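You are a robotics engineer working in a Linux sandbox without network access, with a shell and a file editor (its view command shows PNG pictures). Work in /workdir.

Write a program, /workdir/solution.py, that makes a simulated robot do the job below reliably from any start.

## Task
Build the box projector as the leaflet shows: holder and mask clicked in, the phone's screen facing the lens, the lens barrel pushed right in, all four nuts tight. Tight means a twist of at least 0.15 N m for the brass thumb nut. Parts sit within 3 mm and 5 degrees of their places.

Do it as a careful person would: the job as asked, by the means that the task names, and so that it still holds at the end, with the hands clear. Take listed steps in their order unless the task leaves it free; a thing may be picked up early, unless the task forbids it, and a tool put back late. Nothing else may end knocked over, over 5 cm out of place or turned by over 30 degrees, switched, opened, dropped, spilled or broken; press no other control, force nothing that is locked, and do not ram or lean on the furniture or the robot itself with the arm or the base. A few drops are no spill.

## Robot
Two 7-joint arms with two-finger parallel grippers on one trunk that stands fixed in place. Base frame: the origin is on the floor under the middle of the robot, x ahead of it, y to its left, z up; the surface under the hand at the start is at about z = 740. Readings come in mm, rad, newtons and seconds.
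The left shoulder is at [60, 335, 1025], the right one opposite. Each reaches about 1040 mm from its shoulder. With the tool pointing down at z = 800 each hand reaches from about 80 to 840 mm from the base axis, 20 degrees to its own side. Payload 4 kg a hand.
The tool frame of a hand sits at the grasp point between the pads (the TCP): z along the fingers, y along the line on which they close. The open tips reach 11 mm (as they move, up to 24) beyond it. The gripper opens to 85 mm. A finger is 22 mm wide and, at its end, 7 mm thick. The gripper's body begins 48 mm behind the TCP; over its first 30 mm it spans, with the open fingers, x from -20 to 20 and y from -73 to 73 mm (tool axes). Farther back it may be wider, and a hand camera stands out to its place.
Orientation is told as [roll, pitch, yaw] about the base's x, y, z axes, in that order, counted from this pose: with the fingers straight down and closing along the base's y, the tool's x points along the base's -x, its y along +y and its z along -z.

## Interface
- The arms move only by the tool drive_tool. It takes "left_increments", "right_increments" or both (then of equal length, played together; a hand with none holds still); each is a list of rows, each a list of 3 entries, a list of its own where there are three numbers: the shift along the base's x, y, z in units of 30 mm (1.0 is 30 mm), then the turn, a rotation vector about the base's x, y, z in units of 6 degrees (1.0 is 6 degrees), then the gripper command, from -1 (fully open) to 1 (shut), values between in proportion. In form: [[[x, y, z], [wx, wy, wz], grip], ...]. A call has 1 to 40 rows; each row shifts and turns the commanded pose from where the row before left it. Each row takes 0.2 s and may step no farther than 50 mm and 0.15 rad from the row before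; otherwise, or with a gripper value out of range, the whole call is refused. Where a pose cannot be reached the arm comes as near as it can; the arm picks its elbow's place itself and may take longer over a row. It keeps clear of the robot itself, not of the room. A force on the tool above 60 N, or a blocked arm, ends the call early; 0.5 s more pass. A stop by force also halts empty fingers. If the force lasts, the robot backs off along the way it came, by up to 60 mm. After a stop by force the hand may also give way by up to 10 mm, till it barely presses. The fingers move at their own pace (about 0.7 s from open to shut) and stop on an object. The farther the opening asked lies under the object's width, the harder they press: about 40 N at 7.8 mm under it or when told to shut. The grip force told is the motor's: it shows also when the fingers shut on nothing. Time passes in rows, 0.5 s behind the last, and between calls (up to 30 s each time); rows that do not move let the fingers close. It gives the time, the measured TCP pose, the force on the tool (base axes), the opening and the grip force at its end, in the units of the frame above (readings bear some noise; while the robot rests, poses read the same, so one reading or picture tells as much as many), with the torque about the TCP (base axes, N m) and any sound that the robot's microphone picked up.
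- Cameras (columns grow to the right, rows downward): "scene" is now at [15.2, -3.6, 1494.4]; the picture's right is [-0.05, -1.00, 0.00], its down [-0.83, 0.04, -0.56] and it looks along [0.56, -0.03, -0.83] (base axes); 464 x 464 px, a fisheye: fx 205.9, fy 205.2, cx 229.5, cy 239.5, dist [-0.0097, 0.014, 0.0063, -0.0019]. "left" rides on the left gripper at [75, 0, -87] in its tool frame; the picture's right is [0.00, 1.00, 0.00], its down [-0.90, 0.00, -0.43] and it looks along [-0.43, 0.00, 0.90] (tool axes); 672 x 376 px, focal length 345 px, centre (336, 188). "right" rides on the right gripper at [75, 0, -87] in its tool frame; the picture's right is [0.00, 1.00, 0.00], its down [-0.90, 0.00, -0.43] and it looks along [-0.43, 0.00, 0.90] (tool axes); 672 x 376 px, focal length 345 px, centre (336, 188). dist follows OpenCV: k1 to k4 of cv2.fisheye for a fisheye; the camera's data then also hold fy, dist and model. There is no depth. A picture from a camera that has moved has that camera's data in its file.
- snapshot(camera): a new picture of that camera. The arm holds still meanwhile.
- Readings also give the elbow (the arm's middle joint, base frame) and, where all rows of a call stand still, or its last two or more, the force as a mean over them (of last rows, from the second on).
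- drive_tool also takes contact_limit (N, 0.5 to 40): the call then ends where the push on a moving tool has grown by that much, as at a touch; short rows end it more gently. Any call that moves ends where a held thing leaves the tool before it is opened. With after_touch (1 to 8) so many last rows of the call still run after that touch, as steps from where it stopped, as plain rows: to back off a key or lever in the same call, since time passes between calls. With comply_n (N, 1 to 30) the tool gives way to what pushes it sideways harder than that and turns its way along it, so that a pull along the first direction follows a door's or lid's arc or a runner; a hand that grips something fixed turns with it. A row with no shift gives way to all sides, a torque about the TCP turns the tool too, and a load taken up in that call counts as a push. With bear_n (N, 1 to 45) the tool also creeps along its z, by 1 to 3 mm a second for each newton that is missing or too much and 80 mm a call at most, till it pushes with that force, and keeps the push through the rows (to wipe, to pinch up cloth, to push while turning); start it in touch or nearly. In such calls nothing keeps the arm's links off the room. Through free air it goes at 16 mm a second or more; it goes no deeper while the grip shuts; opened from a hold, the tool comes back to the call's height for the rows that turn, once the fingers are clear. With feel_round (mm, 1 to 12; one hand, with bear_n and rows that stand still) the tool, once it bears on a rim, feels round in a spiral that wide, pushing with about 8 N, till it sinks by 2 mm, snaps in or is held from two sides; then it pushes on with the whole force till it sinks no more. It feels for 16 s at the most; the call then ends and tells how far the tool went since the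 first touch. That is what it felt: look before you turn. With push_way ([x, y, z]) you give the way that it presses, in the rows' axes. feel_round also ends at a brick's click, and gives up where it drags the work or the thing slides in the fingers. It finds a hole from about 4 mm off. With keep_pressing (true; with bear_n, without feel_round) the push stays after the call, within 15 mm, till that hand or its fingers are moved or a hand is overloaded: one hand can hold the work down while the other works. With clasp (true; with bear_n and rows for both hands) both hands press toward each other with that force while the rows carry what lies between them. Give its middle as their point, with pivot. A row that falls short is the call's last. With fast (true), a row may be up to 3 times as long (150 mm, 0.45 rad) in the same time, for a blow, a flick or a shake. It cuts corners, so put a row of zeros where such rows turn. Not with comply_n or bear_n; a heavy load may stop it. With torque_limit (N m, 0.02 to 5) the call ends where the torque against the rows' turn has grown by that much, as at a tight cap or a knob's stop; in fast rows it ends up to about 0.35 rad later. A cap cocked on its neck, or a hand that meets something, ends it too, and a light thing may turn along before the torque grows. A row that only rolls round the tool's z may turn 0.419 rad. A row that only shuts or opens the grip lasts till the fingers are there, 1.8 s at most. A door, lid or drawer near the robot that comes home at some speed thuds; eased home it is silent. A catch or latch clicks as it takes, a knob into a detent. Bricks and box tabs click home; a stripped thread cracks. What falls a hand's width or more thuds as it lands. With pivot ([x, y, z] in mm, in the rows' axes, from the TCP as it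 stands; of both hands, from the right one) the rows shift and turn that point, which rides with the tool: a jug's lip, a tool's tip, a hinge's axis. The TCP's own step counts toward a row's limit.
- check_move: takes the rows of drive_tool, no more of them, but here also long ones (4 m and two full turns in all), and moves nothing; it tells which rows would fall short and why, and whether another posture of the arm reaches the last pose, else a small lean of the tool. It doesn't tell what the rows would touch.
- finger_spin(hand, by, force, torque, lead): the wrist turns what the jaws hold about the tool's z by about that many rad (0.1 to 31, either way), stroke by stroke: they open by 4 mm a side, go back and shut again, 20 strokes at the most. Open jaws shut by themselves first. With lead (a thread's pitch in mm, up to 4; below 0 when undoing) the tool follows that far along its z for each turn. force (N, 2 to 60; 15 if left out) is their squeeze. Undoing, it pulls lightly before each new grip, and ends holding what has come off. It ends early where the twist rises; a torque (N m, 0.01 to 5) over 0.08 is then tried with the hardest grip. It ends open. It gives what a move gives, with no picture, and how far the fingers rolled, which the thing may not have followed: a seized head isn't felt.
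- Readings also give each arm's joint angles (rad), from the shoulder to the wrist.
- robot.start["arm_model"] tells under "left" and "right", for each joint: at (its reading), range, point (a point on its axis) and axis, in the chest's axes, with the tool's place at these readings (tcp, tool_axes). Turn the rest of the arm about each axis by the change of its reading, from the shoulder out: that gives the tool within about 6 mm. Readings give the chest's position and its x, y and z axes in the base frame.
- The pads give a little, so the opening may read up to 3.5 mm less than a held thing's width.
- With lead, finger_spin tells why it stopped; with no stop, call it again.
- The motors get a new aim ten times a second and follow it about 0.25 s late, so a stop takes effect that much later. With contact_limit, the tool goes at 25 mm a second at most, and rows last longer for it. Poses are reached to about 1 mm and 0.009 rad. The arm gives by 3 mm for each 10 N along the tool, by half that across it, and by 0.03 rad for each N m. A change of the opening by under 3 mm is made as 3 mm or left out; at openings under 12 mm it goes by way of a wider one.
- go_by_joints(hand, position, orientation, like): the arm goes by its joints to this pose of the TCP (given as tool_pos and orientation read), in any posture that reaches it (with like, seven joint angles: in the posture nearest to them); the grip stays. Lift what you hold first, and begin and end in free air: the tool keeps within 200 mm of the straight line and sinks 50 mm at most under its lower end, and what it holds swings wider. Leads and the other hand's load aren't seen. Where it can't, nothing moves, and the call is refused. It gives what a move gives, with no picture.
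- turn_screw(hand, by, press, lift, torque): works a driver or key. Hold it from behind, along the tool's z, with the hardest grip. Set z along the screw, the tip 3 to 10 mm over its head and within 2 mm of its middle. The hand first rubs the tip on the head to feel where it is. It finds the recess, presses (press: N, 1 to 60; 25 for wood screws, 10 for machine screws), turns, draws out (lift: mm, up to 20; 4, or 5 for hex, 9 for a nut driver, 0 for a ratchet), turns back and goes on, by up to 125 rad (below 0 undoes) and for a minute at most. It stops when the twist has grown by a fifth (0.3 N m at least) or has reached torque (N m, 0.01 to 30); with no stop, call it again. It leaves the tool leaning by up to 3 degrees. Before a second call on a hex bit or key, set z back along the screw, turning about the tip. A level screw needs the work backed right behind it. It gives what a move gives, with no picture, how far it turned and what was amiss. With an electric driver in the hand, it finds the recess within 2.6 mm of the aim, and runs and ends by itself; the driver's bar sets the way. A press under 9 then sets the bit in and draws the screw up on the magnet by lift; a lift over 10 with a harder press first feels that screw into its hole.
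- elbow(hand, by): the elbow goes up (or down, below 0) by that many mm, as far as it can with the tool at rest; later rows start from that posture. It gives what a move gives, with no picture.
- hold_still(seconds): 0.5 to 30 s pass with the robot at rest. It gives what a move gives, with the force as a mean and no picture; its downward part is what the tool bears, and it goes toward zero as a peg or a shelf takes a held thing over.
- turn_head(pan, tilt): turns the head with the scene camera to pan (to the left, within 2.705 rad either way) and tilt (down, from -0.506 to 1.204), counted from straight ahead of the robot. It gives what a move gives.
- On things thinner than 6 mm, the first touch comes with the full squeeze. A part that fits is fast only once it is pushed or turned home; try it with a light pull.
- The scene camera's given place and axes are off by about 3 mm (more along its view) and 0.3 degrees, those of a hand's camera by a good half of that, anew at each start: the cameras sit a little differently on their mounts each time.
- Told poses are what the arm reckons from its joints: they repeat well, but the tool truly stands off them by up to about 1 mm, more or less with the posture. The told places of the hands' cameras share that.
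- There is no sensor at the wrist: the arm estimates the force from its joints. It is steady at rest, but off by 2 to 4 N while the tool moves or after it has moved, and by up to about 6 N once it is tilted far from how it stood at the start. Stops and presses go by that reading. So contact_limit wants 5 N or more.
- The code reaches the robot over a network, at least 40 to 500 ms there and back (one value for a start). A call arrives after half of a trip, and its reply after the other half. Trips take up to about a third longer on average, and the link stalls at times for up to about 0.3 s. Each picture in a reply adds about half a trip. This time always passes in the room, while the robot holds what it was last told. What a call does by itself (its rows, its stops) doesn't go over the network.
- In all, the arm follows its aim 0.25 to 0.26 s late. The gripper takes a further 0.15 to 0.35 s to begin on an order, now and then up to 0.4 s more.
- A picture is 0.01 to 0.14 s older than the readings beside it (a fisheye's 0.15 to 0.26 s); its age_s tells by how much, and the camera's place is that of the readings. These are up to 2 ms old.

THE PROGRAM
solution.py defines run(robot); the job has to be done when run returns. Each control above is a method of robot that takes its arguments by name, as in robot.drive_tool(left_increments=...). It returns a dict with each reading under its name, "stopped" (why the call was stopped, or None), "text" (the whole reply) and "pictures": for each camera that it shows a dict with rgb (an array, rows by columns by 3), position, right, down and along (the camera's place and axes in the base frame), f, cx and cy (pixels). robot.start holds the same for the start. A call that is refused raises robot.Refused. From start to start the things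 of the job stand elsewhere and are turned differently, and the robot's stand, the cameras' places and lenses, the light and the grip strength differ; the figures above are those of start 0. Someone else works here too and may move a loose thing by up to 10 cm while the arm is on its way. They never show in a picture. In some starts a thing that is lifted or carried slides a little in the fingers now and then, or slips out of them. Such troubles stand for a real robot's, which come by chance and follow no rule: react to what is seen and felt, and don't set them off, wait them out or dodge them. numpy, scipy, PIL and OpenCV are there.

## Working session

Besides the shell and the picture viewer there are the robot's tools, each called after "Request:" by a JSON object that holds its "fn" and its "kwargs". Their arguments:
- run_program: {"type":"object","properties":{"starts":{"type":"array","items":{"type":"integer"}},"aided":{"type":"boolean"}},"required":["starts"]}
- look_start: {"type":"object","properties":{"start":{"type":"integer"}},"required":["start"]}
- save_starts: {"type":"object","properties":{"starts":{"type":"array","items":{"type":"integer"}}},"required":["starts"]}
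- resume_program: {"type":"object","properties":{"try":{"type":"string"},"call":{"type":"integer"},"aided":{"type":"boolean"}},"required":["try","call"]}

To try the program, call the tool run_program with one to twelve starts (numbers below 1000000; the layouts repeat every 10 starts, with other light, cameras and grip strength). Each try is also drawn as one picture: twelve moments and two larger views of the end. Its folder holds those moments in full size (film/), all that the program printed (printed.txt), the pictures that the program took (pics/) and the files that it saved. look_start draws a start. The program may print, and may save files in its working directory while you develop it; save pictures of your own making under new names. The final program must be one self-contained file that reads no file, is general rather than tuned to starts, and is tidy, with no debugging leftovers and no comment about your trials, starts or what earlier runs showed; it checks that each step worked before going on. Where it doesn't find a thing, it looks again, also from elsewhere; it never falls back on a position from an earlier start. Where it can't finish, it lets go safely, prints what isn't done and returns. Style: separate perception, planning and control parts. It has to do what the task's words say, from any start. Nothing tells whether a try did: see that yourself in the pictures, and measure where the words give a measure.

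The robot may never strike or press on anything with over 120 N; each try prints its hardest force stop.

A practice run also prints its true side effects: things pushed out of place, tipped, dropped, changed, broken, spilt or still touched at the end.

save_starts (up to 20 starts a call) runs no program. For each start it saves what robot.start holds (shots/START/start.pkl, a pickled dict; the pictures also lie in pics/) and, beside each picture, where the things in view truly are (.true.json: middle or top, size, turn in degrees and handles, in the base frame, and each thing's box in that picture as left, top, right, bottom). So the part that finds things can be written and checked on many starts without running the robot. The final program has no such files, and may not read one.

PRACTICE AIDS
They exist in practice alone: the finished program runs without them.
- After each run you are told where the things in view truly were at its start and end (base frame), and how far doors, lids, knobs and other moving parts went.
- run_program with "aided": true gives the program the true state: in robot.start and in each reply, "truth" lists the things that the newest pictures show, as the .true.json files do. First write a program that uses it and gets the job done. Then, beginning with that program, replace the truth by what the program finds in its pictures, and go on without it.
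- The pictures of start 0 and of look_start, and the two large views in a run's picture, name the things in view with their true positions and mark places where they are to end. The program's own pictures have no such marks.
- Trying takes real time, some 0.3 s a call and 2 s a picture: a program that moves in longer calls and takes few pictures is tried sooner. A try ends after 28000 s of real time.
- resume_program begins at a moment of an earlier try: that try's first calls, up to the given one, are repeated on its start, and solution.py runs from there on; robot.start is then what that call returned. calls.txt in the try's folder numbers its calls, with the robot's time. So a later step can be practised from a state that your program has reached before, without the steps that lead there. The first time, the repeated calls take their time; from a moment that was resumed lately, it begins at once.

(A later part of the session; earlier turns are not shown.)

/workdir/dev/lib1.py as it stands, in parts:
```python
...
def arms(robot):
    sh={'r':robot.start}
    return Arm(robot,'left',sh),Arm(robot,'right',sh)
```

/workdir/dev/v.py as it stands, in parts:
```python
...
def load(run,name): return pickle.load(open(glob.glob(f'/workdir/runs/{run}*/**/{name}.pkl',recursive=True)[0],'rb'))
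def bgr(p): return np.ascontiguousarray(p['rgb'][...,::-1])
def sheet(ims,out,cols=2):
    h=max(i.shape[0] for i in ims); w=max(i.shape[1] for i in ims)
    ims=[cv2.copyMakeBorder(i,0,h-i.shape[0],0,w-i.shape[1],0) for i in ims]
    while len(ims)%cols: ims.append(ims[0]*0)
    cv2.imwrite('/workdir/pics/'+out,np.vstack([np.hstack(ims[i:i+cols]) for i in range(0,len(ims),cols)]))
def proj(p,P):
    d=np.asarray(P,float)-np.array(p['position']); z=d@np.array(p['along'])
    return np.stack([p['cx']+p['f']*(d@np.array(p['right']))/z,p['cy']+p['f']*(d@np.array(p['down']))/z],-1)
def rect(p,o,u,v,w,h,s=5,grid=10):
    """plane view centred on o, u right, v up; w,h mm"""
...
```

```bash
cd /workdir
cd dev; python3 -c "
import pickle,numpy as np
np.set_printoptions(precision=2,suppress=True,linewidth=200)
for s in range(10):
    d=pickle.load(open(f'../shots/{s}/start.pkl','rb'))
    print(s,np.array(d['left_joint angles']),d['left_tool_pos'],np.array(d['right_joint angles']),d['right_tool_pos'])
"
python3 -c "
from v import *
sheet([bgr(load('007_start0',n))[::-1,::-1] for n in ['hand120','hand210','handw45','handw0']],'a.png')"
```

```text
0 [ 0.09  0.34 -0.53  1.49  0.17  1.36  2.5 ] [439.4, 135.2, 1047.6] [-0.5   0.53 -1.18  1.41  0.49  1.51  2.5 ] [485.7, -245.1, 1067.1]
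1 [-0.84  0.67 -1.57  1.62  0.67  1.53  2.39] [447.3, 309.0, 1041.6] [ 0.09  0.33 -0.57  1.35  0.17  1.51  2.5 ] [440.3, -132.2, 1096.4]
2 [ 0.27  0.35 -0.36  1.37  0.13  1.44  2.51] [447.1, 107.5, 1070.0] [-0.85  0.51 -1.44  1.51  0.51  1.55  2.57] [444.5, -312.8, 1083.5]
3 [-0.47  0.59 -1.2   1.44  0.55  1.48  2.42] [492.1, 231.0, 1043.9] [-0.13  0.56 -0.81  1.36  0.41  1.39  2.47] [516.1, -168.4, 1019.4]
4 [-0.27  0.58 -0.96  1.43  0.48  1.37  2.43] [508.3, 192.4, 1009.0] [-0.55  0.58 -1.24  1.49  0.55  1.46  2.44] [483.7, -248.4, 1038.5]
5 [ 0.03  0.15 -0.35  1.55  0.05  1.45  2.77] [407.4, 212.3, 1095.9] [ 0.05  0.33 -0.61  1.37  0.19  1.49  2.49] [439.5, -134.9, 1091.4]
6 [ 0.13  0.38 -0.54  1.48  0.2   1.34  2.46] [444.6, 117.7, 1037.0] [ 0.51  0.48  0.9   1.56 -0.39  1.29 -2.7 ] [512.4, -361.4, 996.3]
7 [-0.08  0.53 -0.69  1.37  0.34  1.36  2.53] [515.7, 171.3, 1017.5] [-0.44  0.58 -1.14  1.46  0.53  1.43  2.44] [494.1, -225.6, 1030.0]
8 [-0.36  0.4  -0.83  1.42  0.29  1.45  2.68] [483.5, 248.0, 1067.9] [ 0.15  0.37 -0.56  1.31  0.19  1.51  2.45] [447.0, -107.9, 1090.6]
9 [ 0.13  0.34 -0.53  1.36  0.17  1.48  2.49] [442.8, 124.2, 1086.8] [ 0.53  0.45  0.94  1.48 -0.36  1.4  -2.72] [510.7, -363.8, 1034.6]
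```

View /workdir/pics/a.png

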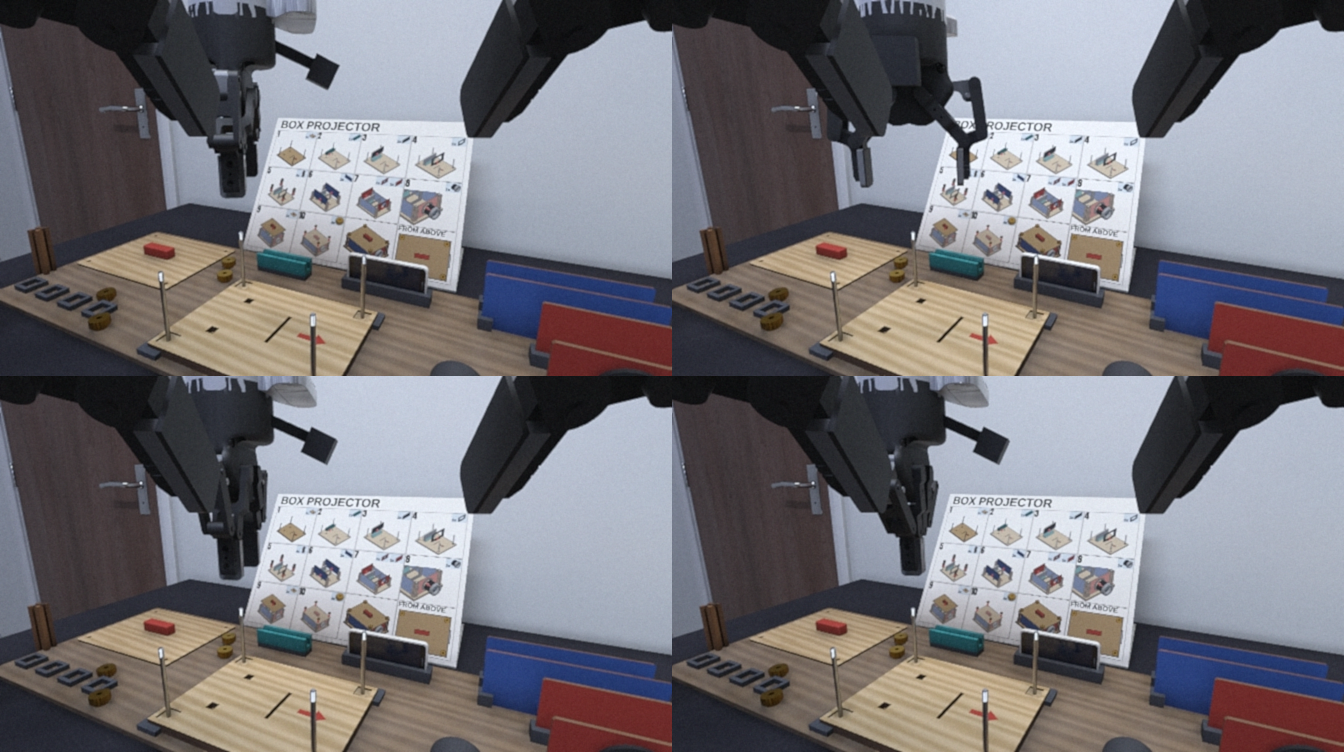

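```bash
cd /workdir/dev && cat > s1_geometry.py <<'EOF'
"""Builds the box projector with two arms. Lengths are mm, poses are 4 x 4 matrices."""
import itertools
import math
from dataclasses import dataclass, field

import cv2
import numpy as np
from scipy import ndimage
from scipy.spatial.transform import Rotation

# ======================================================================================
# Geometry
# ======================================================================================

X, Y, Z = np.eye(3)
TOOL_DOWN = np.diag([-1.0, 1.0, -1.0])


class Trouble(Exception):
    """A step did not work."""


def unit(v):
    return v / np.maximum(np.linalg.norm(v, axis=-1, keepdims=True), 1e-9)


def turn(axis, degrees):
    return Rotation.from_rotvec(np.asarray(axis, float) * math.radians(degrees)).as_matrix()


def pose_of(place=(0, 0, 0), axes=None):
    pose = np.eye(4)
    pose[:3, 3] = place
    if axes is not None:
        pose[:3, :3] = axes
    return pose


def inverse(pose):
    return pose_of(-pose[:3, :3].T @ pose[:3, 3], pose[:3, :3].T)


def apply(pose, points):
    return np.asarray(points, float) @ pose[:3, :3].T + pose[:3, 3]


def shifted(pose, shift):
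    return pose_of(pose[:3, 3] + shift, pose[:3, :3])


def turned(pose, rotation, about=None):
    """The pose turned in the room about a point (its own origin if none is given)."""
    about = pose[:3, 3] if about is None else about
    return pose_of(about + rotation @ (pose[:3, 3] - about), rotation @ pose[:3, :3])


def nudged(pose, change, axes=np.eye(3)):
    """The pose after a shift (mm) and a turn (degrees) that are given along the axes."""
    rotation = Rotation.from_rotvec(axes @ np.radians(change[3:])).as_matrix()
    return pose_of(pose[:3, 3] + axes @ change[:3], rotation @ pose[:3, :3])


def difference(pose, start):
    """The shift (mm) and turn (degrees) that lead from start to pose."""
    rotation = Rotation.from_matrix(pose[:3, :3] @ start[:3, :3].T).as_rotvec()
    return np.r_[pose[:3, 3] - start[:3, 3], np.degrees(rotation)]


def apart(a, b):
    change = difference(a, b)
    return np.linalg.norm(change[:3]), np.linalg.norm(change[3:])


def between(start, end, step=10.0, angle=5.0):
    """Poses along the straight way from start (left out) to end."""
    change = difference(end, start)
    count = max(1, math.ceil(max(np.linalg.norm(change[:3]) / step, np.linalg.norm(change[3:]) / angle)))
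    return [nudged(start, change * k / count) for k in range(1, count + 1)]


def tool_axes(yaw, tilt):
    """Fingers down, then tilted about the closing line (camera upward) and turned about z."""
    return turn(Z, yaw) @ turn(Y, tilt) @ TOOL_DOWN


def box(x, y, z):
    """A box from three ranges; a single number stands for a width about zero."""
    return np.array([(-r / 2, r / 2) if np.isscalar(r) else sorted(r) for r in (x, y, z)], float).T


def outline(corners, step=2.5):
    """Points and directions along a closed line."""
    corners = np.asarray(corners, float)
    pieces = []
    for a, b in zip(corners, np.roll(corners, -1, axis=0)):
        count = max(1, round(np.linalg.norm(b - a) / step))
        share = (np.arange(count)[:, None] + 0.5) / count
        pieces.append(np.c_[a + share * (b - a), np.tile(unit(b - a), (count, 1))])
    return np.vstack(pieces)


def rectangle(x, y, z, step=2.5):
    (x0, y0, _), (x1, y1, _) = box(x, y, 0)
    return outline([(x0, y0, z), (x1, y0, z), (x1, y1, z), (x0, y1, z)], step)


def circle(centre, diameter, axis=2):
    count = int(np.clip(diameter * 1.5, 16, 64))
    angle = np.arange(count) * 2 * np.pi / count
    u, v = np.eye(3)[(axis + 1) % 3], np.eye(3)[(axis + 2) % 3]
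    cos, sin = np.cos(angle)[:, None], np.sin(angle)[:, None]
    return np.c_[centre + diameter / 2 * (cos * u + sin * v), cos * v - sin * u]


def sharp_edges(boxes, step=2.5):
    """Points and directions along those edges of the boxes that are edges of their union."""
    boxes = np.array(boxes)
    found = []
    for corners, along in itertools.product(boxes, range(3)):
        u, v = (along + 1) % 3, (along + 2) % 3
        length = corners[1, along] - corners[0, along]
        count = max(1, round(length / step))
        for i, j in itertools.product((0, 1), repeat=2):
            points = np.zeros((count, 3))
            points[:, along] = corners[0, along] + (np.arange(count) + 0.5) * length / count
            points[:, u], points[:, v] = corners[i, u], corners[j, v]
            filled = 0
            for du, dv in itertools.product((-0.05, 0.05), repeat=2):
                probe = (points + du * np.eye(3)[u] + dv * np.eye(3)[v])[:, None]
                filled += ((probe > boxes[:, 0]) & (probe < boxes[:, 1])).all(2).any(1)
            found.append(np.c_[points, np.tile(np.eye(3)[along], (count, 1))][filled == 1])
    return np.vstack(found)


def skin(boxes, step):
    """Points on the faces of the boxes."""
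    points = []
    for low, high in boxes:
        counts = np.ceil((high - low) / step).astype(int) + 1
        index = np.indices(counts).reshape(3, -1).T
        index = index[((index == 0) | (index == counts - 1)).any(1)]
        points.append(low + index / np.maximum(counts - 1, 1) * (high - low))
    return np.vstack(points)


def disc_boxes(diameter, height):
    """Boxes that fill most of a cylinder about z."""
    return [box(diameter * math.cos(a), diameter * math.sin(a), height) for a in np.radians([15, 35, 55, 75])]


class Solid:
    """Boxes in a frame of their own."""

    def __init__(self, boxes, pose):
        self.boxes = np.array(boxes)
        self.pose = pose
        corners = self.boxes.reshape(-1, 3)
        self.middle = apply(pose, (corners.min(0) + corners.max(0)) / 2)
        self.radius = np.linalg.norm(np.ptp(corners, axis=0)) / 2

    def distance(self, points):
        """From each point to the nearest box; below zero inside."""
        local = apply(inverse(self.pose), points)[:, None]
        beyond = np.maximum(self.boxes[:, 0] - local, local - self.boxes[:, 1])
        return (np.linalg.norm(np.maximum(beyond, 0), axis=2) + np.minimum(beyond.max(2), 0)).min(1)

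    def hides(self, points, eye, slack=0.3):
        """Which of the points cannot be seen from the eye."""
        back = inverse(self.pose)
        start = apply(back, points)
        ray = unit(apply(back, eye) - start)
        ray[np.abs(ray) < 1e-6] = 1e-6
        a = (self.boxes[:, 0] + slack - start[:, None]) / ray[:, None]
        b = (self.boxes[:, 1] - slack - start[:, None]) / ray[:, None]
        enter, leave = np.minimum(a, b).max(2), np.maximum(a, b).min(2)
        return ((enter < leave) & (leave > 0) & (enter < np.linalg.norm(eye - points, axis=1)[:, None])).any(1)


# The gripper, in the tool frame.

CAMERA_AT = np.array([75.0, 0.0, -87.0])
CAMERA_ALONG = np.array([-0.43, 0.0, 0.903])
FULL_OPENING = 85.0


def tip_reach(opening):
    """How far the tips stand beyond the TCP; they swing forward as they shut."""
    return math.sqrt(57.5 ** 2 - (opening / 2 - 5.7) ** 2) - 33.0


def finger_boxes(opening):
    tip, half = tip_reach(opening), opening / 2
    boxes = []
    for side in (-1, 1):
        for width, inner, outer, rear, front in ((22, 0, 7.5, 39, 0), (27, 1, 14, 48, 24), (27, 3, 22, 54, 33),
                                                 (27, 10, 32, 60, 41)):
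            boxes.append(box(width, (side * (half + inner), side * (half + outer)), (tip - rear, tip - front)))
    return boxes


def hand_boxes(opening):
    tip, half = tip_reach(opening), opening / 2
    knuckles = max(half + 32, 62)
    return finger_boxes(opening) + [
        box(39, 2 * (half + 16), (-65, tip - 40)), box(28, 2 * knuckles, (-92, tip - 60)), box(44, 90, (-80, -60)),
        box(76, 60, (-150, -80)), box(60, 86, (-150, -80)), box(92, 70, (-340, -150)), box(70, 92, (-340, -150)),
        box((64, 100), 48, (-116, -80)), box((30, 70), 12, (-125, -100)), box((30, 74), 100, (-195, -148))]
EOF
cat > s3_perception.py <<'EOF'


# ======================================================================================
# Perception
# ======================================================================================

class View:
    """A picture of a hand's camera with the pose it was taken from."""

    def __init__(self, picture, on_tool, opening, mount_error):
        self.rgb = np.asarray(picture["rgb"], np.uint8)
        self.focal = picture["f"]
        self.centre = np.array([picture["cx"], picture["cy"]]) - 0.5
        self.size = np.array(self.rgb.shape[1::-1])
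        self.told = camera_pose(picture)
        self.tool = self.told @ inverse(on_tool)
        self.camera = self.told @ mount_error
        self.hand = Solid(hand_boxes(opening)[:10], self.tool)
        self.smooth = cv2.GaussianBlur(np.sqrt(self.rgb.astype(np.float32) * 255 + 400), (0, 0), 0.7)

    @property
    def eye(self):
        return self.camera[:3, 3]

    def project(self, points, camera=None):
        local = apply(inverse(self.camera if camera is None else camera), points)
        return self.centre + self.focal * local[..., :2] / np.maximum(local[..., 2:], 1.0)

    def rays(self, pixels):
        flat = (np.asarray(pixels, float) - self.centre) / self.focal
        return np.concatenate([flat, np.ones_like(flat[..., :1])], -1) @ self.camera[:3, :3].T

    def on_level(self, pixels, height):
        rays = self.rays(pixels)
        return self.eye + rays * (height - self.eye[2]) / np.minimum(rays[..., 2:], -0.05)

    def inside(self, pixels, border=4):
        return ((pixels > border) & (pixels < self.size - 1 - border)).all(-1)

    def shows(self, points, screens=()):
        seen = self.inside(self.project(points))
        for solid in (self.hand, *screens):
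            if seen.any():
                seen[seen] = ~solid.hides(points[seen], self.eye, -1.0)
        return seen

    def sample(self, image, pixels):
        pixels = pixels.astype(np.float32)
        return cv2.remap(image, pixels[..., 0], pixels[..., 1], cv2.INTER_CUBIC, borderMode=cv2.BORDER_REPLICATE)


def camera_pose(picture):
    axes = np.column_stack([picture["right"], picture["down"], picture["along"]])
    return pose_of(picture["position"], Rotation.from_matrix(axes).as_matrix())


def visible_edges(shape, pose, view, screens=()):
    """The shape's edge points in the view: in its own frame, in the picture, and their normals there."""
    edges = shape.edges_from(apply(inverse(pose), view.eye))
    points = apply(pose, edges[:, :3])
    seen = view.shows(points, screens)
    seen[seen] = ~Solid(shape.boxes, pose).hides(points[seen], view.eye)
    edges, points = edges[seen], points[seen]
    pixels = view.project(points)
    along = view.project(points + edges[:, 3:6] @ pose[:3, :3].T) - pixels
    return edges, pixels, unit(along) @ np.array([[0.0, -1.0], [1.0, 0.0]]).T * -1


def find_edges(view, pixels, normals, polarity, span):
    """How far along its normal the best edge lies from each pixel, and how strong it is."""
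    steps = np.arange(-span - 1, span + 1.01, 0.5)
    line = pixels[:, None] + steps[:, None] * normals[:, None]
    beside = normals[:, None, ::-1] * (1, -1)
    profile = sum(view.sample(view.smooth, line + k * beside) for k in (-1, 0, 1)) / 3
    slope = profile[:, 2:] - profile[:, :-2]
    steps = steps[1:-1]
    strength = np.linalg.norm(slope, axis=2)
    peak = (strength[:, 1:-1] >= strength[:, :-2]) & (strength[:, 1:-1] > strength[:, 2:])
    peak &= slope[:, 1:-1].sum(2) * polarity[:, None] >= 0
    merit = peak * np.sqrt(strength[:, 1:-1]) * np.exp(-0.5 * (steps[1:-1] / span) ** 2)
    best = merit.argmax(1) + 1
    rows = np.arange(len(pixels))
    left, top, right = (strength[rows, best + k] for k in (-1, 0, 1))
    fine = np.clip((left - right) / np.minimum(2 * (left - 2 * top + right), -1e-6), -0.5, 0.5)
    return steps[best] + 0.5 * fine, top * (merit.max(1) > 0)


@dataclass
class Match:
    """Edge points of a model and the lines in a picture that they should lie on."""
    view: View
    points: np.ndarray
    targets: np.ndarray
    normals: np.ndarray
    weights: np.ndarray

    def errors(self, pose, camera=None):
        return ((self.view.project(apply(pose, self.points), camera) - self.targets) * self.normals).sum(1)


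def match_edges(shape, pose, view, span, screens=()):
    edges, pixels, normals = visible_edges(shape, pose, view, screens)
    if len(edges) == 0:
        return Match(view, edges[:, :3], pixels, normals, np.zeros(0))
    offset, strength = find_edges(view, pixels, normals, edges[:, 6], span)
    weights = np.clip((strength - 3.0) / 8.0, 0, 1)
    return Match(view, edges[:, :3], pixels + offset[:, None] * normals, normals, weights)


def solve(errors, weights, spread, start, scale):
    """Robust least squares with a zero-mean prior. Returns the values and their covariance."""
    values = start.copy()
    base = errors(values)
    jacobian = np.column_stack([(errors(values + 0.01 * e) - base) / 0.01 for e in np.eye(len(values))])
    prior = np.diag(1 / np.asarray(spread, float) ** 2)
    worth = weights / (0.3 ** 2 * max(1.0, weights.sum() / 60))
    for _ in range(5):
        now = base + jacobian @ (values - start)
        weighted = jacobian.T * (worth / (1 + (now / scale) ** 2) ** 2)
        normal = weighted @ jacobian + prior
        values = values - np.linalg.solve(normal, weighted @ now + prior @ values)
    return values, np.linalg.inv(normal)


@dataclass
class Fit:
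    pose: np.ndarray
    quality: float
    count: int
    doubt: np.ndarray


def refine(shape, pose, views, spread, screens=(), axes=np.eye(3), spans=(5, 4, 3, 2, 2), start=None):
    """Fits the shape's edges to the pictures. spread: how far it may shift and turn along the axes."""
    change = np.zeros(6)
    if start is not None:
        change = (difference(start, pose).reshape(2, 3) @ axes).ravel()
    for span in spans:
        matches = [match_edges(shape, nudged(pose, change, axes), view, span, screens) for view in views]
        weights = np.concatenate([m.weights for m in matches])
        if weights.sum() < 6:
            return Fit(pose, 0.0, len(weights), np.asarray(spread, float))

        def errors(values):
            moved = nudged(pose, values, axes)
            return np.concatenate([m.errors(moved) for m in matches])

        change, covariance = solve(errors, weights, spread, change, 0.5 * span)
    quality = float(np.mean(weights * (np.abs(errors(change)) < 0.9)))
    return Fit(nudged(pose, change, axes), quality, len(weights), np.sqrt(np.diag(covariance)))
EOF
cat > t_base.py <<'EOF'
exec(open('s1_geometry.py').read()); exec(open('s3_perception.py').read())
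from v import *
np.set_printoptions(precision=2,suppress=True,linewidth=200)
class Shape:
    def __init__(s,boxes,edges): s.boxes=np.array(boxes); s.edges=edges
    def edges_from(s,eye): return s.edges
def pol(e,p): return np.c_[e,np.full(len(e),p)]
def base_shape(g):
    L,W,px,py,ps,hx,hy,hs,sx,sw,sl=g
    e=[pol(rectangle(L,W,0,4),1)]
    for a,b in itertools.product((-1,1),repeat=2): e.append(pol(rectangle((a*px-ps/2,a*px+ps/2),(b*py-ps/2,b*py+ps/2),0),-1))
    for b in (-1,1): e.append(pol(rectangle((hx-hs/2,hx+hs/2),(b*hy-hs/2,b*hy+hs/2),0),-1))
    e.append(pol(rectangle((sx-sw/2,sx+sw/2),sl,0),-1))
    return Shape([box(228,172,(-12,0))]+[box((a*98-4,a*98+4),(b*70-4,b*70+4),(0,87)) for a in(-1,1) for b in (-1,1)],np.vstack(e))
def mkview(p,me=np.eye(4)):
    tool=pose_of(p['tool'][:3],Rotation.from_euler('xyz',p['tool'][3:],degrees=True).as_matrix()@TOOL_DOWN)
    return View(p,inverse(tool)@camera_pose(p),p['opening'],me)
def draw(shape,pose,view,screens=(),s=2,im=None,col=(0,255,0)):
    if im is None: im=cv2.resize(view.rgb[...,::-1],None,fx=s,fy=s,interpolation=cv2.INTER_CUBIC)
    e,px,n=visible_edges(shape,pose,view,screens)
    for u in px: cv2.circle(im,(int(round((u[0]+.5)*s-.5)),int(round((u[1]+.5)*s-.5))),0 if s<2 else 1,col,-1)
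    return im
BASES={0:(560,55),1:(610,155),2:(560,-45),3:(610,105),4:(560,55),5:(610,155),6:(610,5),7:(610,55),8:(610,155),9:(560,5)}
if __name__=='__main__':
    g0=np.array([228,172,98,70,20.8,-62,36,12.4,12,5.6,56.]); sh=base_shape(g0)
    for s in range(10):
        B=pose_of((*BASES[s],761),turn(Z,-90))
        for n in ['Lc0','Lc1','Lc2','Lc3','Rc0','Rc1','Rc2','Rc3'][:8 if s<3 else 1]:
            v=mkview(load('007_start%d'%s,n))
            f=refine(sh,B,[v],[5,5,5,.01,.01,1],spans=(8,6,4,3,2,2))
            print(s,n,difference(f.pose,B)[[0,1,2,5]],round(f.quality,2),f.count, (inverse(pose_of(v.tool[:3,3],v.tool[:3,:3]))@v.told)[:3,3], v.focal)
            if s==0 and n=='Lc1': cv2.imwrite('../pics/a.png',draw(sh,f.pose,v))
EOF
python3 t_base.py
```

```text
0 Lc0 [-1.62  1.54  2.47 -0.19] 1.0 375 [ 74.87   1.07 -86.75] 345.3
0 Lc1 [ 0.63  0.38  3.14 -0.15] 1.0 297 [ 74.4   -1.01 -87.47] 345.3
0 Lc2 [ 0.91  1.51  3.5  -0.2 ] 1.0 320 [ 76.28  -0.58 -87.21] 345.3
0 Lc3 [ 2.58  1.77  3.13 -0.14] 0.99 325 [ 75.88  -0.56 -87.45] 345.3
0 Rc0 [-1.43 -1.15  0.32 -0.26] 0.97 374 [ 74.6   -1.23 -86.  ] 345.3
0 Rc1 [-0.9   0.04  0.69 -0.29] 0.97 295 [ 73.64  -0.16 -86.95] 345.3
0 Rc2 [-0.06  0.71  0.8  -0.28] 0.98 324 [ 74.1    0.16 -86.09] 345.3
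0 Rc3 [ 0.98  0.3   0.53 -0.26] 0.96 329 [ 75.5    0.37 -85.89] 345.3
1 Lc0 [ 1.28  1.33 -0.33  0.01] 0.96 373 [ 75.23   0.38 -86.55] 345.3
1 Lc1 [-0.88  3.   -0.4   0.01] 0.99 275 [ 73.66   0.41 -87.96] 345.3
1 Lc2 [-1.43  0.36 -1.49  0.03] 0.96 278 [ 74.43  -0.28 -87.5 ] 345.3
1 Lc3 [-2.    0.79 -0.42 -0.03] 0.97 282 [ 74.65  -2.01 -87.96] 345.3
1 Rc0 [-1.69 -0.75  0.79  0.12] 0.99 374 [ 74.2   -0.45 -86.2 ] 345.3
1 Rc1 [-1.6  -0.35  0.5   0.16] 0.99 364 [ 74.27   0.16 -86.19] 345.3
1 Rc2 [-0.63  2.48 -0.23  0.12] 0.97 330 [ 75.1    0.25 -86.38] 345.3
1 Rc3 [-0.08  2.45  0.57  0.09] 0.98 301 [ 75.33   0.81 -86.71] 345.3
2 Lc0 [-0.78 -1.2   1.95  0.18] 1.0 373 [ 75.3   -0.75 -87.4 ] 345.3
2 Lc1 [0.06 0.52 2.12 0.18] 1.0 305 [ 76.12   0.24 -86.92] 345.3
2 Lc2 [-2.52  1.07  1.22  0.18] 0.99 275 [ 74.94   0.81 -87.28] 345.3
2 Lc3 [-1.39  0.9   2.5   0.19] 0.98 288 [ 74.72   0.84 -87.77] 345.3
2 Rc0 [-1.93  0.33 -1.25  0.08] 0.99 375 [ 75.53   0.49 -86.75] 345.3
2 Rc1 [-1.7   1.99 -0.67  0.08] 1.0 313 [ 75.31  -0.24 -86.24] 345.3
2 Rc2 [ 0.32  1.93 -0.75  0.16] 0.99 325 [ 74.18  -0.26 -87.01] 345.3
2 Rc3 [ 0.57  1.52 -0.95  0.08] 0.99 330 [ 74.41  -0.56 -86.5 ] 345.3
3 Lc0 [-0.79 -1.57  2.62  0.02] 0.98 372 [ 75.71  -0.77 -87.47] 345.3
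4 Lc0 [-0.25  0.4   1.33  0.02] 0.99 374 [ 76.4    0.93 -87.3 ] 345.3
5 Lc0 [-0.17 -2.42 -0.91 -0.08] 0.99 373 [ 76.23  -0.23 -87.05] 345.3
6 Lc0 [ 0.05  1.82 -0.46  0.09] 0.97 374 [ 76.15   1.17 -87.09] 345.3
7 Lc0 [-1.03  0.7   0.07 -0.  ] 0.96 374 [ 76.17   0.71 -87.05] 345.3
8 Lc0 [-5.02 -1.72  1.27 -0.18] 0.97 376 [ 77.3  -0.6 -87.4] 345.3
9 Lc0 [2.75 0.86 0.43 0.08] 1.0 372 [ 75.37   1.87 -86.95] 345.3
```

View /workdir/pics/a.png

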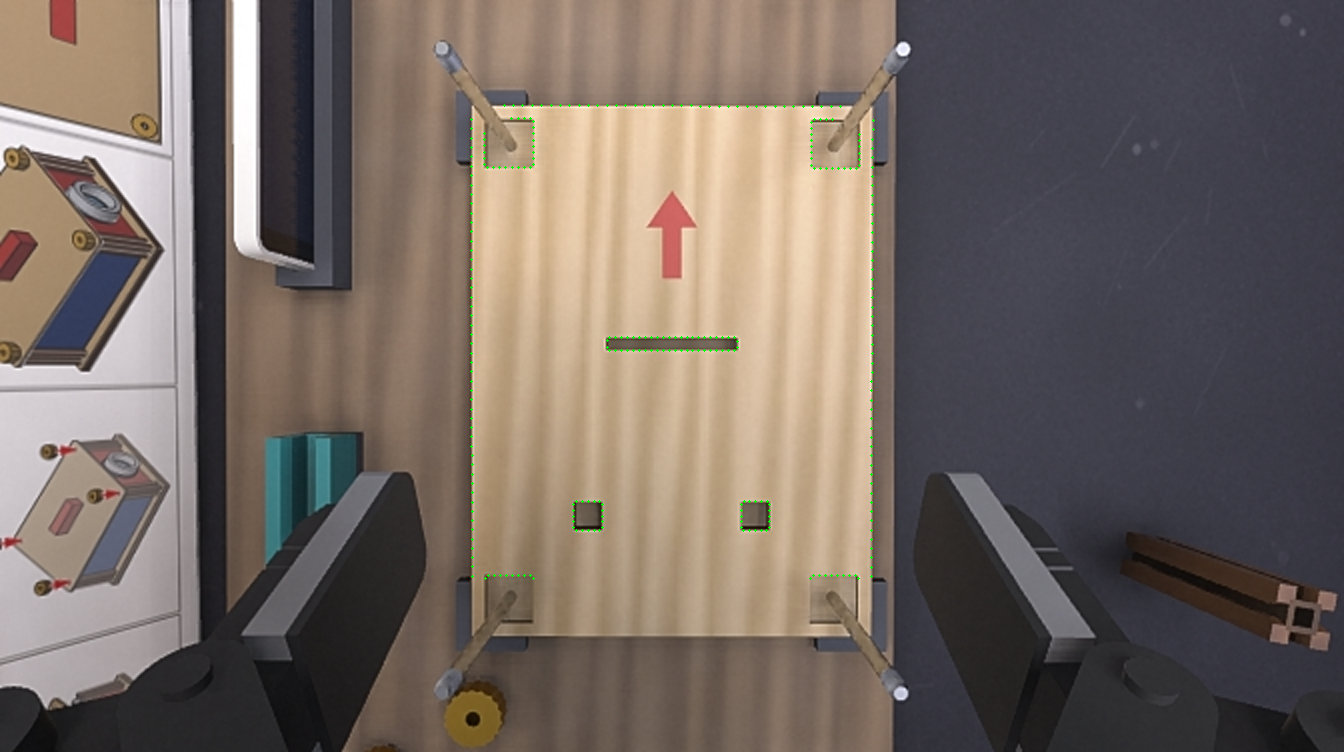

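```bash
cd /workdir/dev && python3 - <<'EOF'
s=open('s1_geometry.py').read()
i=s.index('def finger_boxes'); 
s=s[:i]+'''def finger_boxes(opening):
    tip, half = tip_reach(opening), opening / 2
    boxes = []
    for side in (-1, 1):
        for width, inner, outer, rear, front in ((22, 0, 7.5, 39, 0), (27, 1, 14, 48, 26), (27, 3, 22, 54, 33),
                                                 (27, 10, 32, 60, 41)):
            boxes.append(box(width, (side * (half + inner), side * (half + outer)), (tip - rear, tip - front)))
        for share in np.linspace(0, 1, 5):
            y, z = 13.2 + share * (half - 5.7), -77.5 + share * (tip + 33)
            boxes.append(box(39, (side * (y - 7), side * (y + 7)), (z - 7, z + 7)))
    return boxes


def hand_boxes(opening):
    knuckles = max(opening / 2 + 31, 62)
    return finger_boxes(opening) + [
        box(28, 2 * knuckles, (-92, tip_reach(opening) - 58)), box(44, 90, (-80, -62)),
        box(76, 60, (-150, -80)), box(60, 86, (-150, -80)), box(92, 70, (-340, -150)), box(70, 92, (-340, -150)),
        box((64, 100), 48, (-116, -80)), box((30, 70), 12, (-125, -100)), box((30, 74), 100, (-195, -148))]
'''
open('s1_geometry.py','w').write(s)
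s=open('s3_perception.py').read()
s=s.replace("Solid(hand_boxes(opening)[:10], self.tool)","Solid(finger_boxes(opening), self.tool)")
s=s.replace("unit(along) @ np.array([[0.0, -1.0], [1.0, 0.0]]).T * -1","unit(along)[:, ::-1] * (1, -1)")
open('s3_perception.py','w').write(s)
EOF
cat > t_ba.py <<'EOF'
from t_base import *
from scipy.optimize import least_squares
def on_tool(s,side):
    d=pickle.load(open(f'../shots/{s}/start.pkl','rb'))
    tool=pose_of(d[side+'_tool_pos'],Rotation.from_euler('xyz',d[side+'_orientation']).as_matrix()@TOOL_DOWN)
    return inverse(tool)@camera_pose(d['pictures'][side])
def view(s,p,me=np.eye(4)): return View(p,on_tool(s,p['side']),p['opening'],me)
g0=np.array([228,172,98,70,20.8,-62,36,12.4,12,5.6,56.]); sh=base_shape(g0)
if __name__=='__main__':
  ME={}
  res=[]
  for s in range(10):
    B=pose_of((*BASES[s],761),turn(Z,-90))
    for side in 'LR':
        ot=on_tool(s,'left' if side=='L' else 'right')
        vs=[view(s,load('007_start%d'%s,side+'c%d'%i)) for i in range(4)]
        fs=[refine(sh,B,[v],[5,5,5,.3,.3,1],spans=(8,6,4,3,2,2)) for v in vs]
        ms=[match_edges(sh,f.pose,v,2) for f,v in zip(fs,vs)]
        def err(x):
            me=nudged(np.eye(4),x[:6]); b=nudged(B,np.r_[x[6:9],0,0,x[9]])
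            r=[m.errors(nudged(b,np.r_[x[10+3*i:13+3*i],0,0,0]),m.view.told@me)*m.weights/0.6 for i,m in enumerate(ms)]
            return np.concatenate(r+[x[:6]/[1.5,1.5,2,.2,.2,.2],x[10:]/0.4])
        o=least_squares(err,np.zeros(22),loss='soft_l1')
        print(s,side,'mount',o.x[:6],'base',o.x[6:10],'per view',np.abs(o.x[10:]).max().round(2),'rms px',(o.fun[:-18].std()*.6).round(2), ot[:3,3] if s<2 else '')
        ME[s,side]=nudged(np.eye(4),o.x[:6])
        for f,m in zip(fs,ms): res.append((f.pose,m))
  pickle.dump(ME,open('me.pkl','wb'))
  # dimension residuals by feature
  import collections
  acc=collections.defaultdict(list)
  for pose,m in res:
      P=apply(pose,m.points); t=m.view.on_level(m.targets,P[:,2:]); d=apply(inverse(pose),t)-m.points
      for p,dd,w in zip(m.points,d,m.weights):
          if w<1: continue
          for ax in (0,1):
              for val in ([114,108.4,87.6,68.2,55.8,14.8,9.2],[86,80.4,59.6,42.2,29.8,28])[ax]:
                  if abs(abs(p[ax])-val)<1e-3: acc[ax,round(p[ax],1)].append(dd[ax])
  print({k:round(float(k[1]+np.median(v)),2) for k,v in sorted(acc.items()) if len(v)>60})
EOF
python3 t_ba.py | sed 's/np.float64//g'
```

```text
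0 L mount [ 0.17  1.89  2.39  0.12 -0.02 -0.17] base [0.58 1.58 0.91 0.  ] per view 0.22 rms px 0.18 [ 73.7   0.7 -87.4]
0 R mount [ 1.5   0.8   1.61  0.04 -0.12 -0.31] base [-0.1  -0.42 -0.92  0.03] per view 0.26 rms px 0.26 [ 75.13  -0.6  -86.35]
1 L mount [-0.74 -1.16 -0.64  0.07  0.06  0.03] base [-0.38  1.06 -0.19 -0.02] per view 0.28 rms px 0.27 [ 75.32   1.05 -87.45]
1 R mount [ 0.37  0.6   2.   -0.13  0.1   0.15] base [ 0.41  0.32 -0.6   0.02] per view 0.21 rms px 0.21 [ 74.4    0.05 -86.4 ]
2 L mount [ 0.88 -0.45  1.46  0.08  0.04 -0.07] base [-1.04 -0.17  0.5   0.27] per view 0.43 rms px 0.16 
2 R mount [-0.14  1.25  0.39  0.03  0.17 -0.01] base [-0.71  1.   -1.18  0.13] per view 0.27 rms px 0.19 
3 L mount [ 0.4  -1.29  2.66 -0.03  0.09 -0.01] base [-0.79 -0.53 -0.12  0.07] per view 0.24 rms px 0.26 
3 R mount [-1.71  0.41  0.94 -0.09  0.13 -0.11] base [-0.91  1.78 -0.36  0.18] per view 0.28 rms px 0.16 
4 L mount [ 0.96 -0.83  1.14  0.06 -0.19  0.17] base [-0.66  0.32 -0.26 -0.22] per view 0.37 rms px 0.19 
4 R mount [-1.06  0.13  1.07  0.02 -0.03  0.01] base [ 0.97  1.58 -0.94 -0.02] per view 0.46 rms px 0.16 
5 L mount [ 0.49 -1.04 -1.66  0.01  0.14  0.07] base [-1.95 -1.26  0.44 -0.12] per view 0.39 rms px 0.18 
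5 R mount [-0.66 -0.28  4.15 -0.02  0.03 -0.01] base [-0.18  0.44 -0.5  -0.06] per view 0.21 rms px 0.34 
6 L mount [ 0.05 -0.41 -0.68 -0.01 -0.01  0.  ] base [-0.55  1.9   0.13  0.1 ] per view 0.22 rms px 0.26 
6 R mount [-0.02 -0.01  0.03  0.06  0.03  0.01] base [-0.57 -2.36  0.37 -0.08] per view 0.2 rms px 0.17 
7 L mount [-0.38  0.07  0.22  0.03  0.01  0.07] base [-1.01  0.43  0.07 -0.07] per view 0.25 rms px 0.24 
7 R mount [-0.84  1.14  1.35 -0.03 -0.05  0.17] base [-0.68  0.86 -1.07  0.07] per view 0.51 rms px 0.28 
8 L mount [ 0.39  3.24  2.09  0.12  0.07 -0.02] base [-1.61 -0.92  0.44 -0.16] per view 0.25 rms px 0.26 
8 R mount [-1.72 -0.31 -0.54  0.14 -0.06  0.22] base [-0.17  0.58 -1.33 -0.3 ] per view 0.26 rms px 0.21 
9 L mount [-0.05 -1.63 -1.57  0.16  0.08  0.11] base [-0.31  1.34  0.53 -0.02] per view 0.28 rms px 0.19 
9 R mount [ 0.04 -0.04 -0.06  0.06 -0.01 -0.01] base [ 0.79 -1.48 -0.1  -0.02] per view 0.13 rms px 0.17 
{(0, (-114.0)): -114.04, (0, (-108.4)): -108.38, (0, (-87.6)): -87.57, (0, (-68.2)): -67.9, (0, (-55.8)): -55.92, (0, (9.2)): 9.42, (0, (14.8)): 14.6, (0, (87.6)): 87.57, (0, (108.4)): 108.32, (0, (114.0)): 114.0, (1, (-86.0)): -86.05, (1, (-80.4)): -80.29, (1, (-59.6)): -59.46, (1, (-42.2)): -41.98, (1, (-29.8)): -30.02, (1, (-28.0)): -28.0, (1, (28.0)): 28.0, (1, (29.8)): 29.92, (1, (42.2)): 41.95, (1, (59.6)): 59.57, (1, (80.4)): 80.29, (1, (86.0)): 86.05}
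```

```bash
cd /workdir/dev && cat > t2.py <<'EOF'
from t_ba import *
ME=pickle.load(open('me.pkl','rb'))
def vw(s,n,run='007_start%d'):
    p=load(run%s if '%' in run else run,n); p.setdefault('opening',85)
    p.setdefault('side','left' if n[0] not in 'R' else 'right')
    return view(s,p,ME[s,p['side'][0].upper()])
def rv(v,o,u,w_,w,h,s=5,grid=10):
    p=dict(rgb=v.rgb,position=v.eye,right=v.camera[:3,0],down=v.camera[:3,1],along=v.camera[:3,2],f=v.focal,cx=336,cy=188)
    return rect(p,o,u,w_,w,h,s,grid)
def v4(n,side):
    p=load('004',n); p['side']=side; p['opening']=85; return view(0,p,ME[0,side[0].upper()])
EOF
python3 -c "
from t2 import *
def crop(v,P,r=70,s=3):
    u=v.project(np.array(P,float)).astype(int); im=cv2.copyMakeBorder(v.rgb[...,::-1],r,r,2*r,2*r,0)
    return cv2.resize(im[u[1]+r//3:u[1]+5*r//3,u[0]+r:u[0]+3*r],None,fx=s,fy=s,interpolation=cv2.INTER_CUBIC)
ims=[crop(vw(8,'Lo2'),[804,264,762],110,2),crop(vw(5,'Lo1'),[781,303,765],110,2),crop(vw(1,'Lo1'),[766,186,765],110,2),crop(vw(4,'Lo3'),[452,261,751],44,5),crop(vw(5,'Lo2'),[501,374,751],44,5),crop(vw(4,'Lo2'),[741,91,764],110,2)]
sheet(ims,'a.png',3)
A=cv2.imread('../pics/a.png')
b=[rv(v4('mask_front','right'),[489.5,-310,790],-Y,Z,132,100,5),rv(v4('mask_front','right'),[573,-310,787],-Y,Z,132,100,5)]
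sheet(b,'b.png',2); sheet([A,cv2.imread('../pics/b.png')],'a.png',1)
"
```

```text
(no output)
```

View /workdir/pics/a.png

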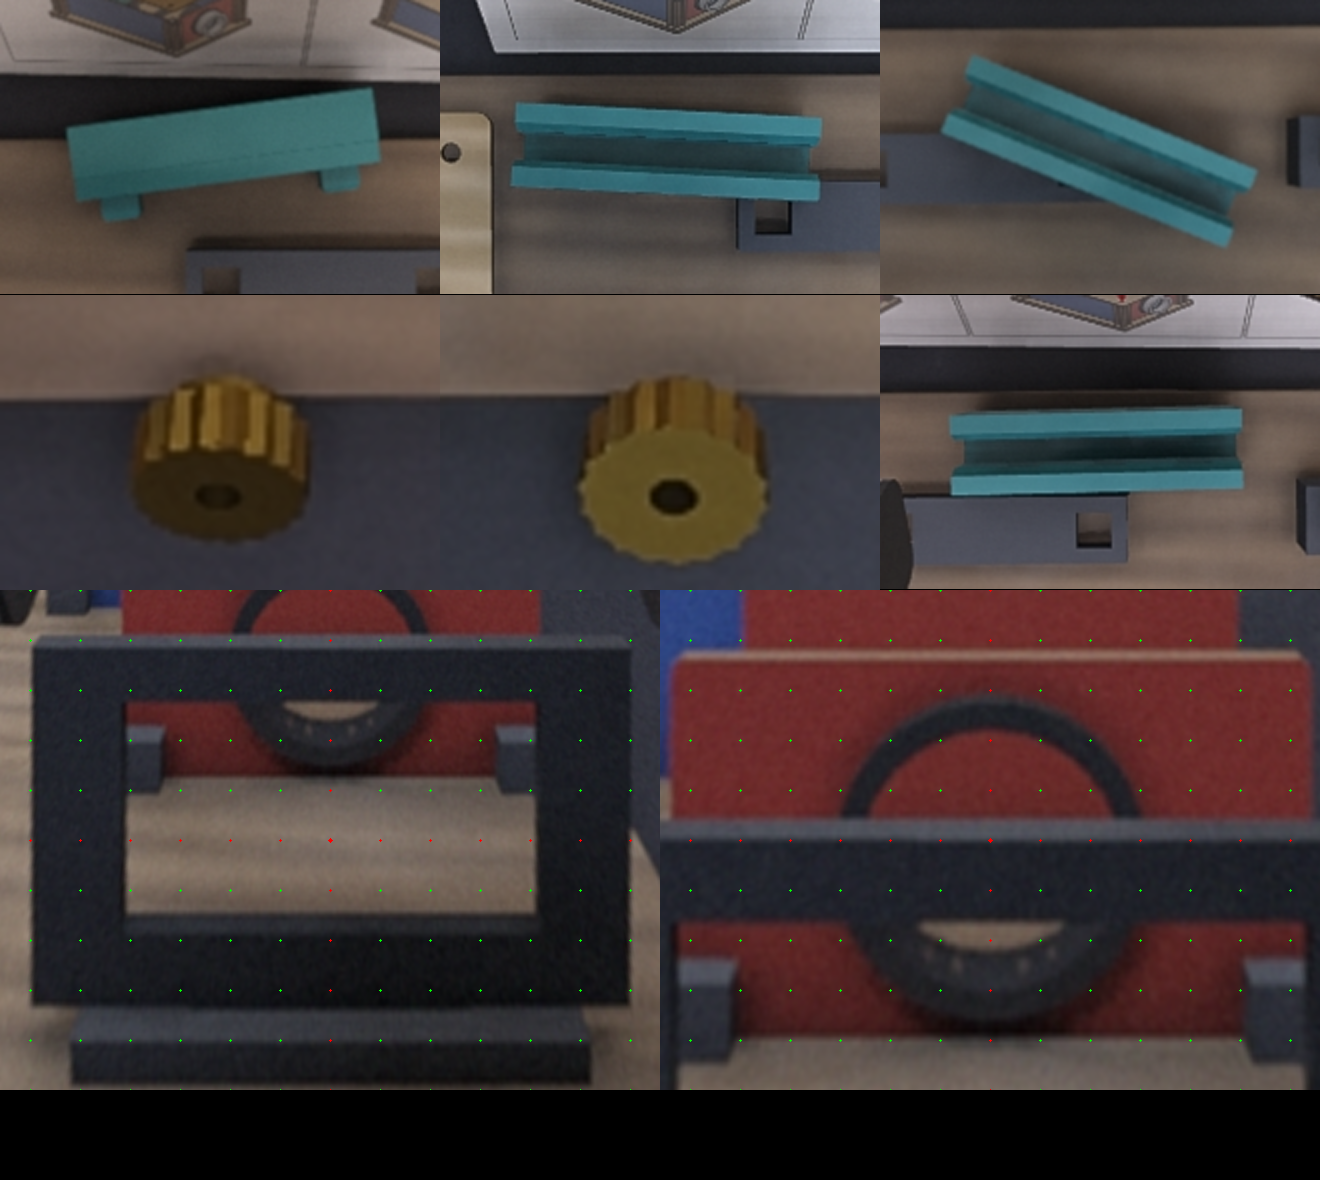

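```bash
cd /workdir/dev && python3 -c "
from t2 import *
p=load('007_start1','Rs2'); print([t for t in p['truth'] if 'board' in t['name']])
a=rv(vw(4,'Rs1'),[620,-290,762],-Y,X,260,320,2.5,20)
b=rv(vw(4,'Ls3'),[740,40,757],-Y,X,330,110,4,10)
c=rv(vw(4,'Ls1'),[520,400,757],-Y,X,260,160,2.5,20)
d=rv(vw(0,'Rs2'),[520,-240,757],-Y,X,260,160,2.5,20)
sheet([c,d],'b.png',1); B=cv2.imread('../pics/b.png'); sheet([a,B],'b.png',2); B=cv2.imread('../pics/b.png')
cv2.imwrite('../pics/a.png',np.vstack([b[:,:1300],B]))
# leaflet corners by triangulation (run 003 pictures are upside down originals)
import json
def ld(n):
    d=json.load(open(f'../runs/003_start0/pics/{n}_left.json')); d['rgb']=cv2.imread(f'../runs/003_start0/pics/{n}_left.png')[...,::-1]; d['side']='left'; d['opening']=85; return view(0,d,ME[0,'L'])
def tri(obs):
    A=np.zeros((3,3));b=np.zeros(3)
    for v,u in obs:
        r=unit(v.rays(np.array([671-u[0],375-u[1]],float))); M=np.eye(3)-np.outer(r,r); A+=M;b+=M@v.eye
    return np.linalg.solve(A,b)
v1,v3,v4_,v6=ld('003'),ld('008'),ld('011'),ld('015')
print('cell 2 corner',tri([(v1,(344,127)),(v3,(772-672,127))]),'cell 6',tri([(v1,(344,230)),(v3,(759-672,230)),(v4_,(344,480-376)),(v6,(731-672,479-376))]),'cell 10',tri([(v4_,(345,605-376)),(v6,(712-672,603-376))]))
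for v,u in [(v1,(217,93)),(v3,(1140-672,93)),(v4_,(165,751-376)),(v6,(1195-672,749-376))]:
    a_,b_=tri([(v1,(344,127)),(v3,(772-672,127))]),tri([(v4_,(345,605-376)),(v6,(712-672,603-376))]); n=np.cross(a_-b_,Y); r=v.rays(np.array([671-u[0],375-u[1]],float)); print(v.eye+r*((a_-v.eye)@n)/(r@n))
"
```

```text
[{'name': 'projector parts board', 'centre': [660.0, 155.0, 754.0], 'size': [900.0, 300.0, 28.0], 'yaw': -90.0, 'tilt': 0, 'foot_top_z': [740.0, 768.0]}]
cell 2 corner [905.3  163.98 978.95] cell 6 [864.6  164.42 903.33] cell 10 [820.17 163.06 827.49]
[ 920.22  271.89 1005.5 ]
[ 920.32 -144.64 1005.67]
[776.52 272.88 749.85]
[ 777.15 -145.01  750.97]
```

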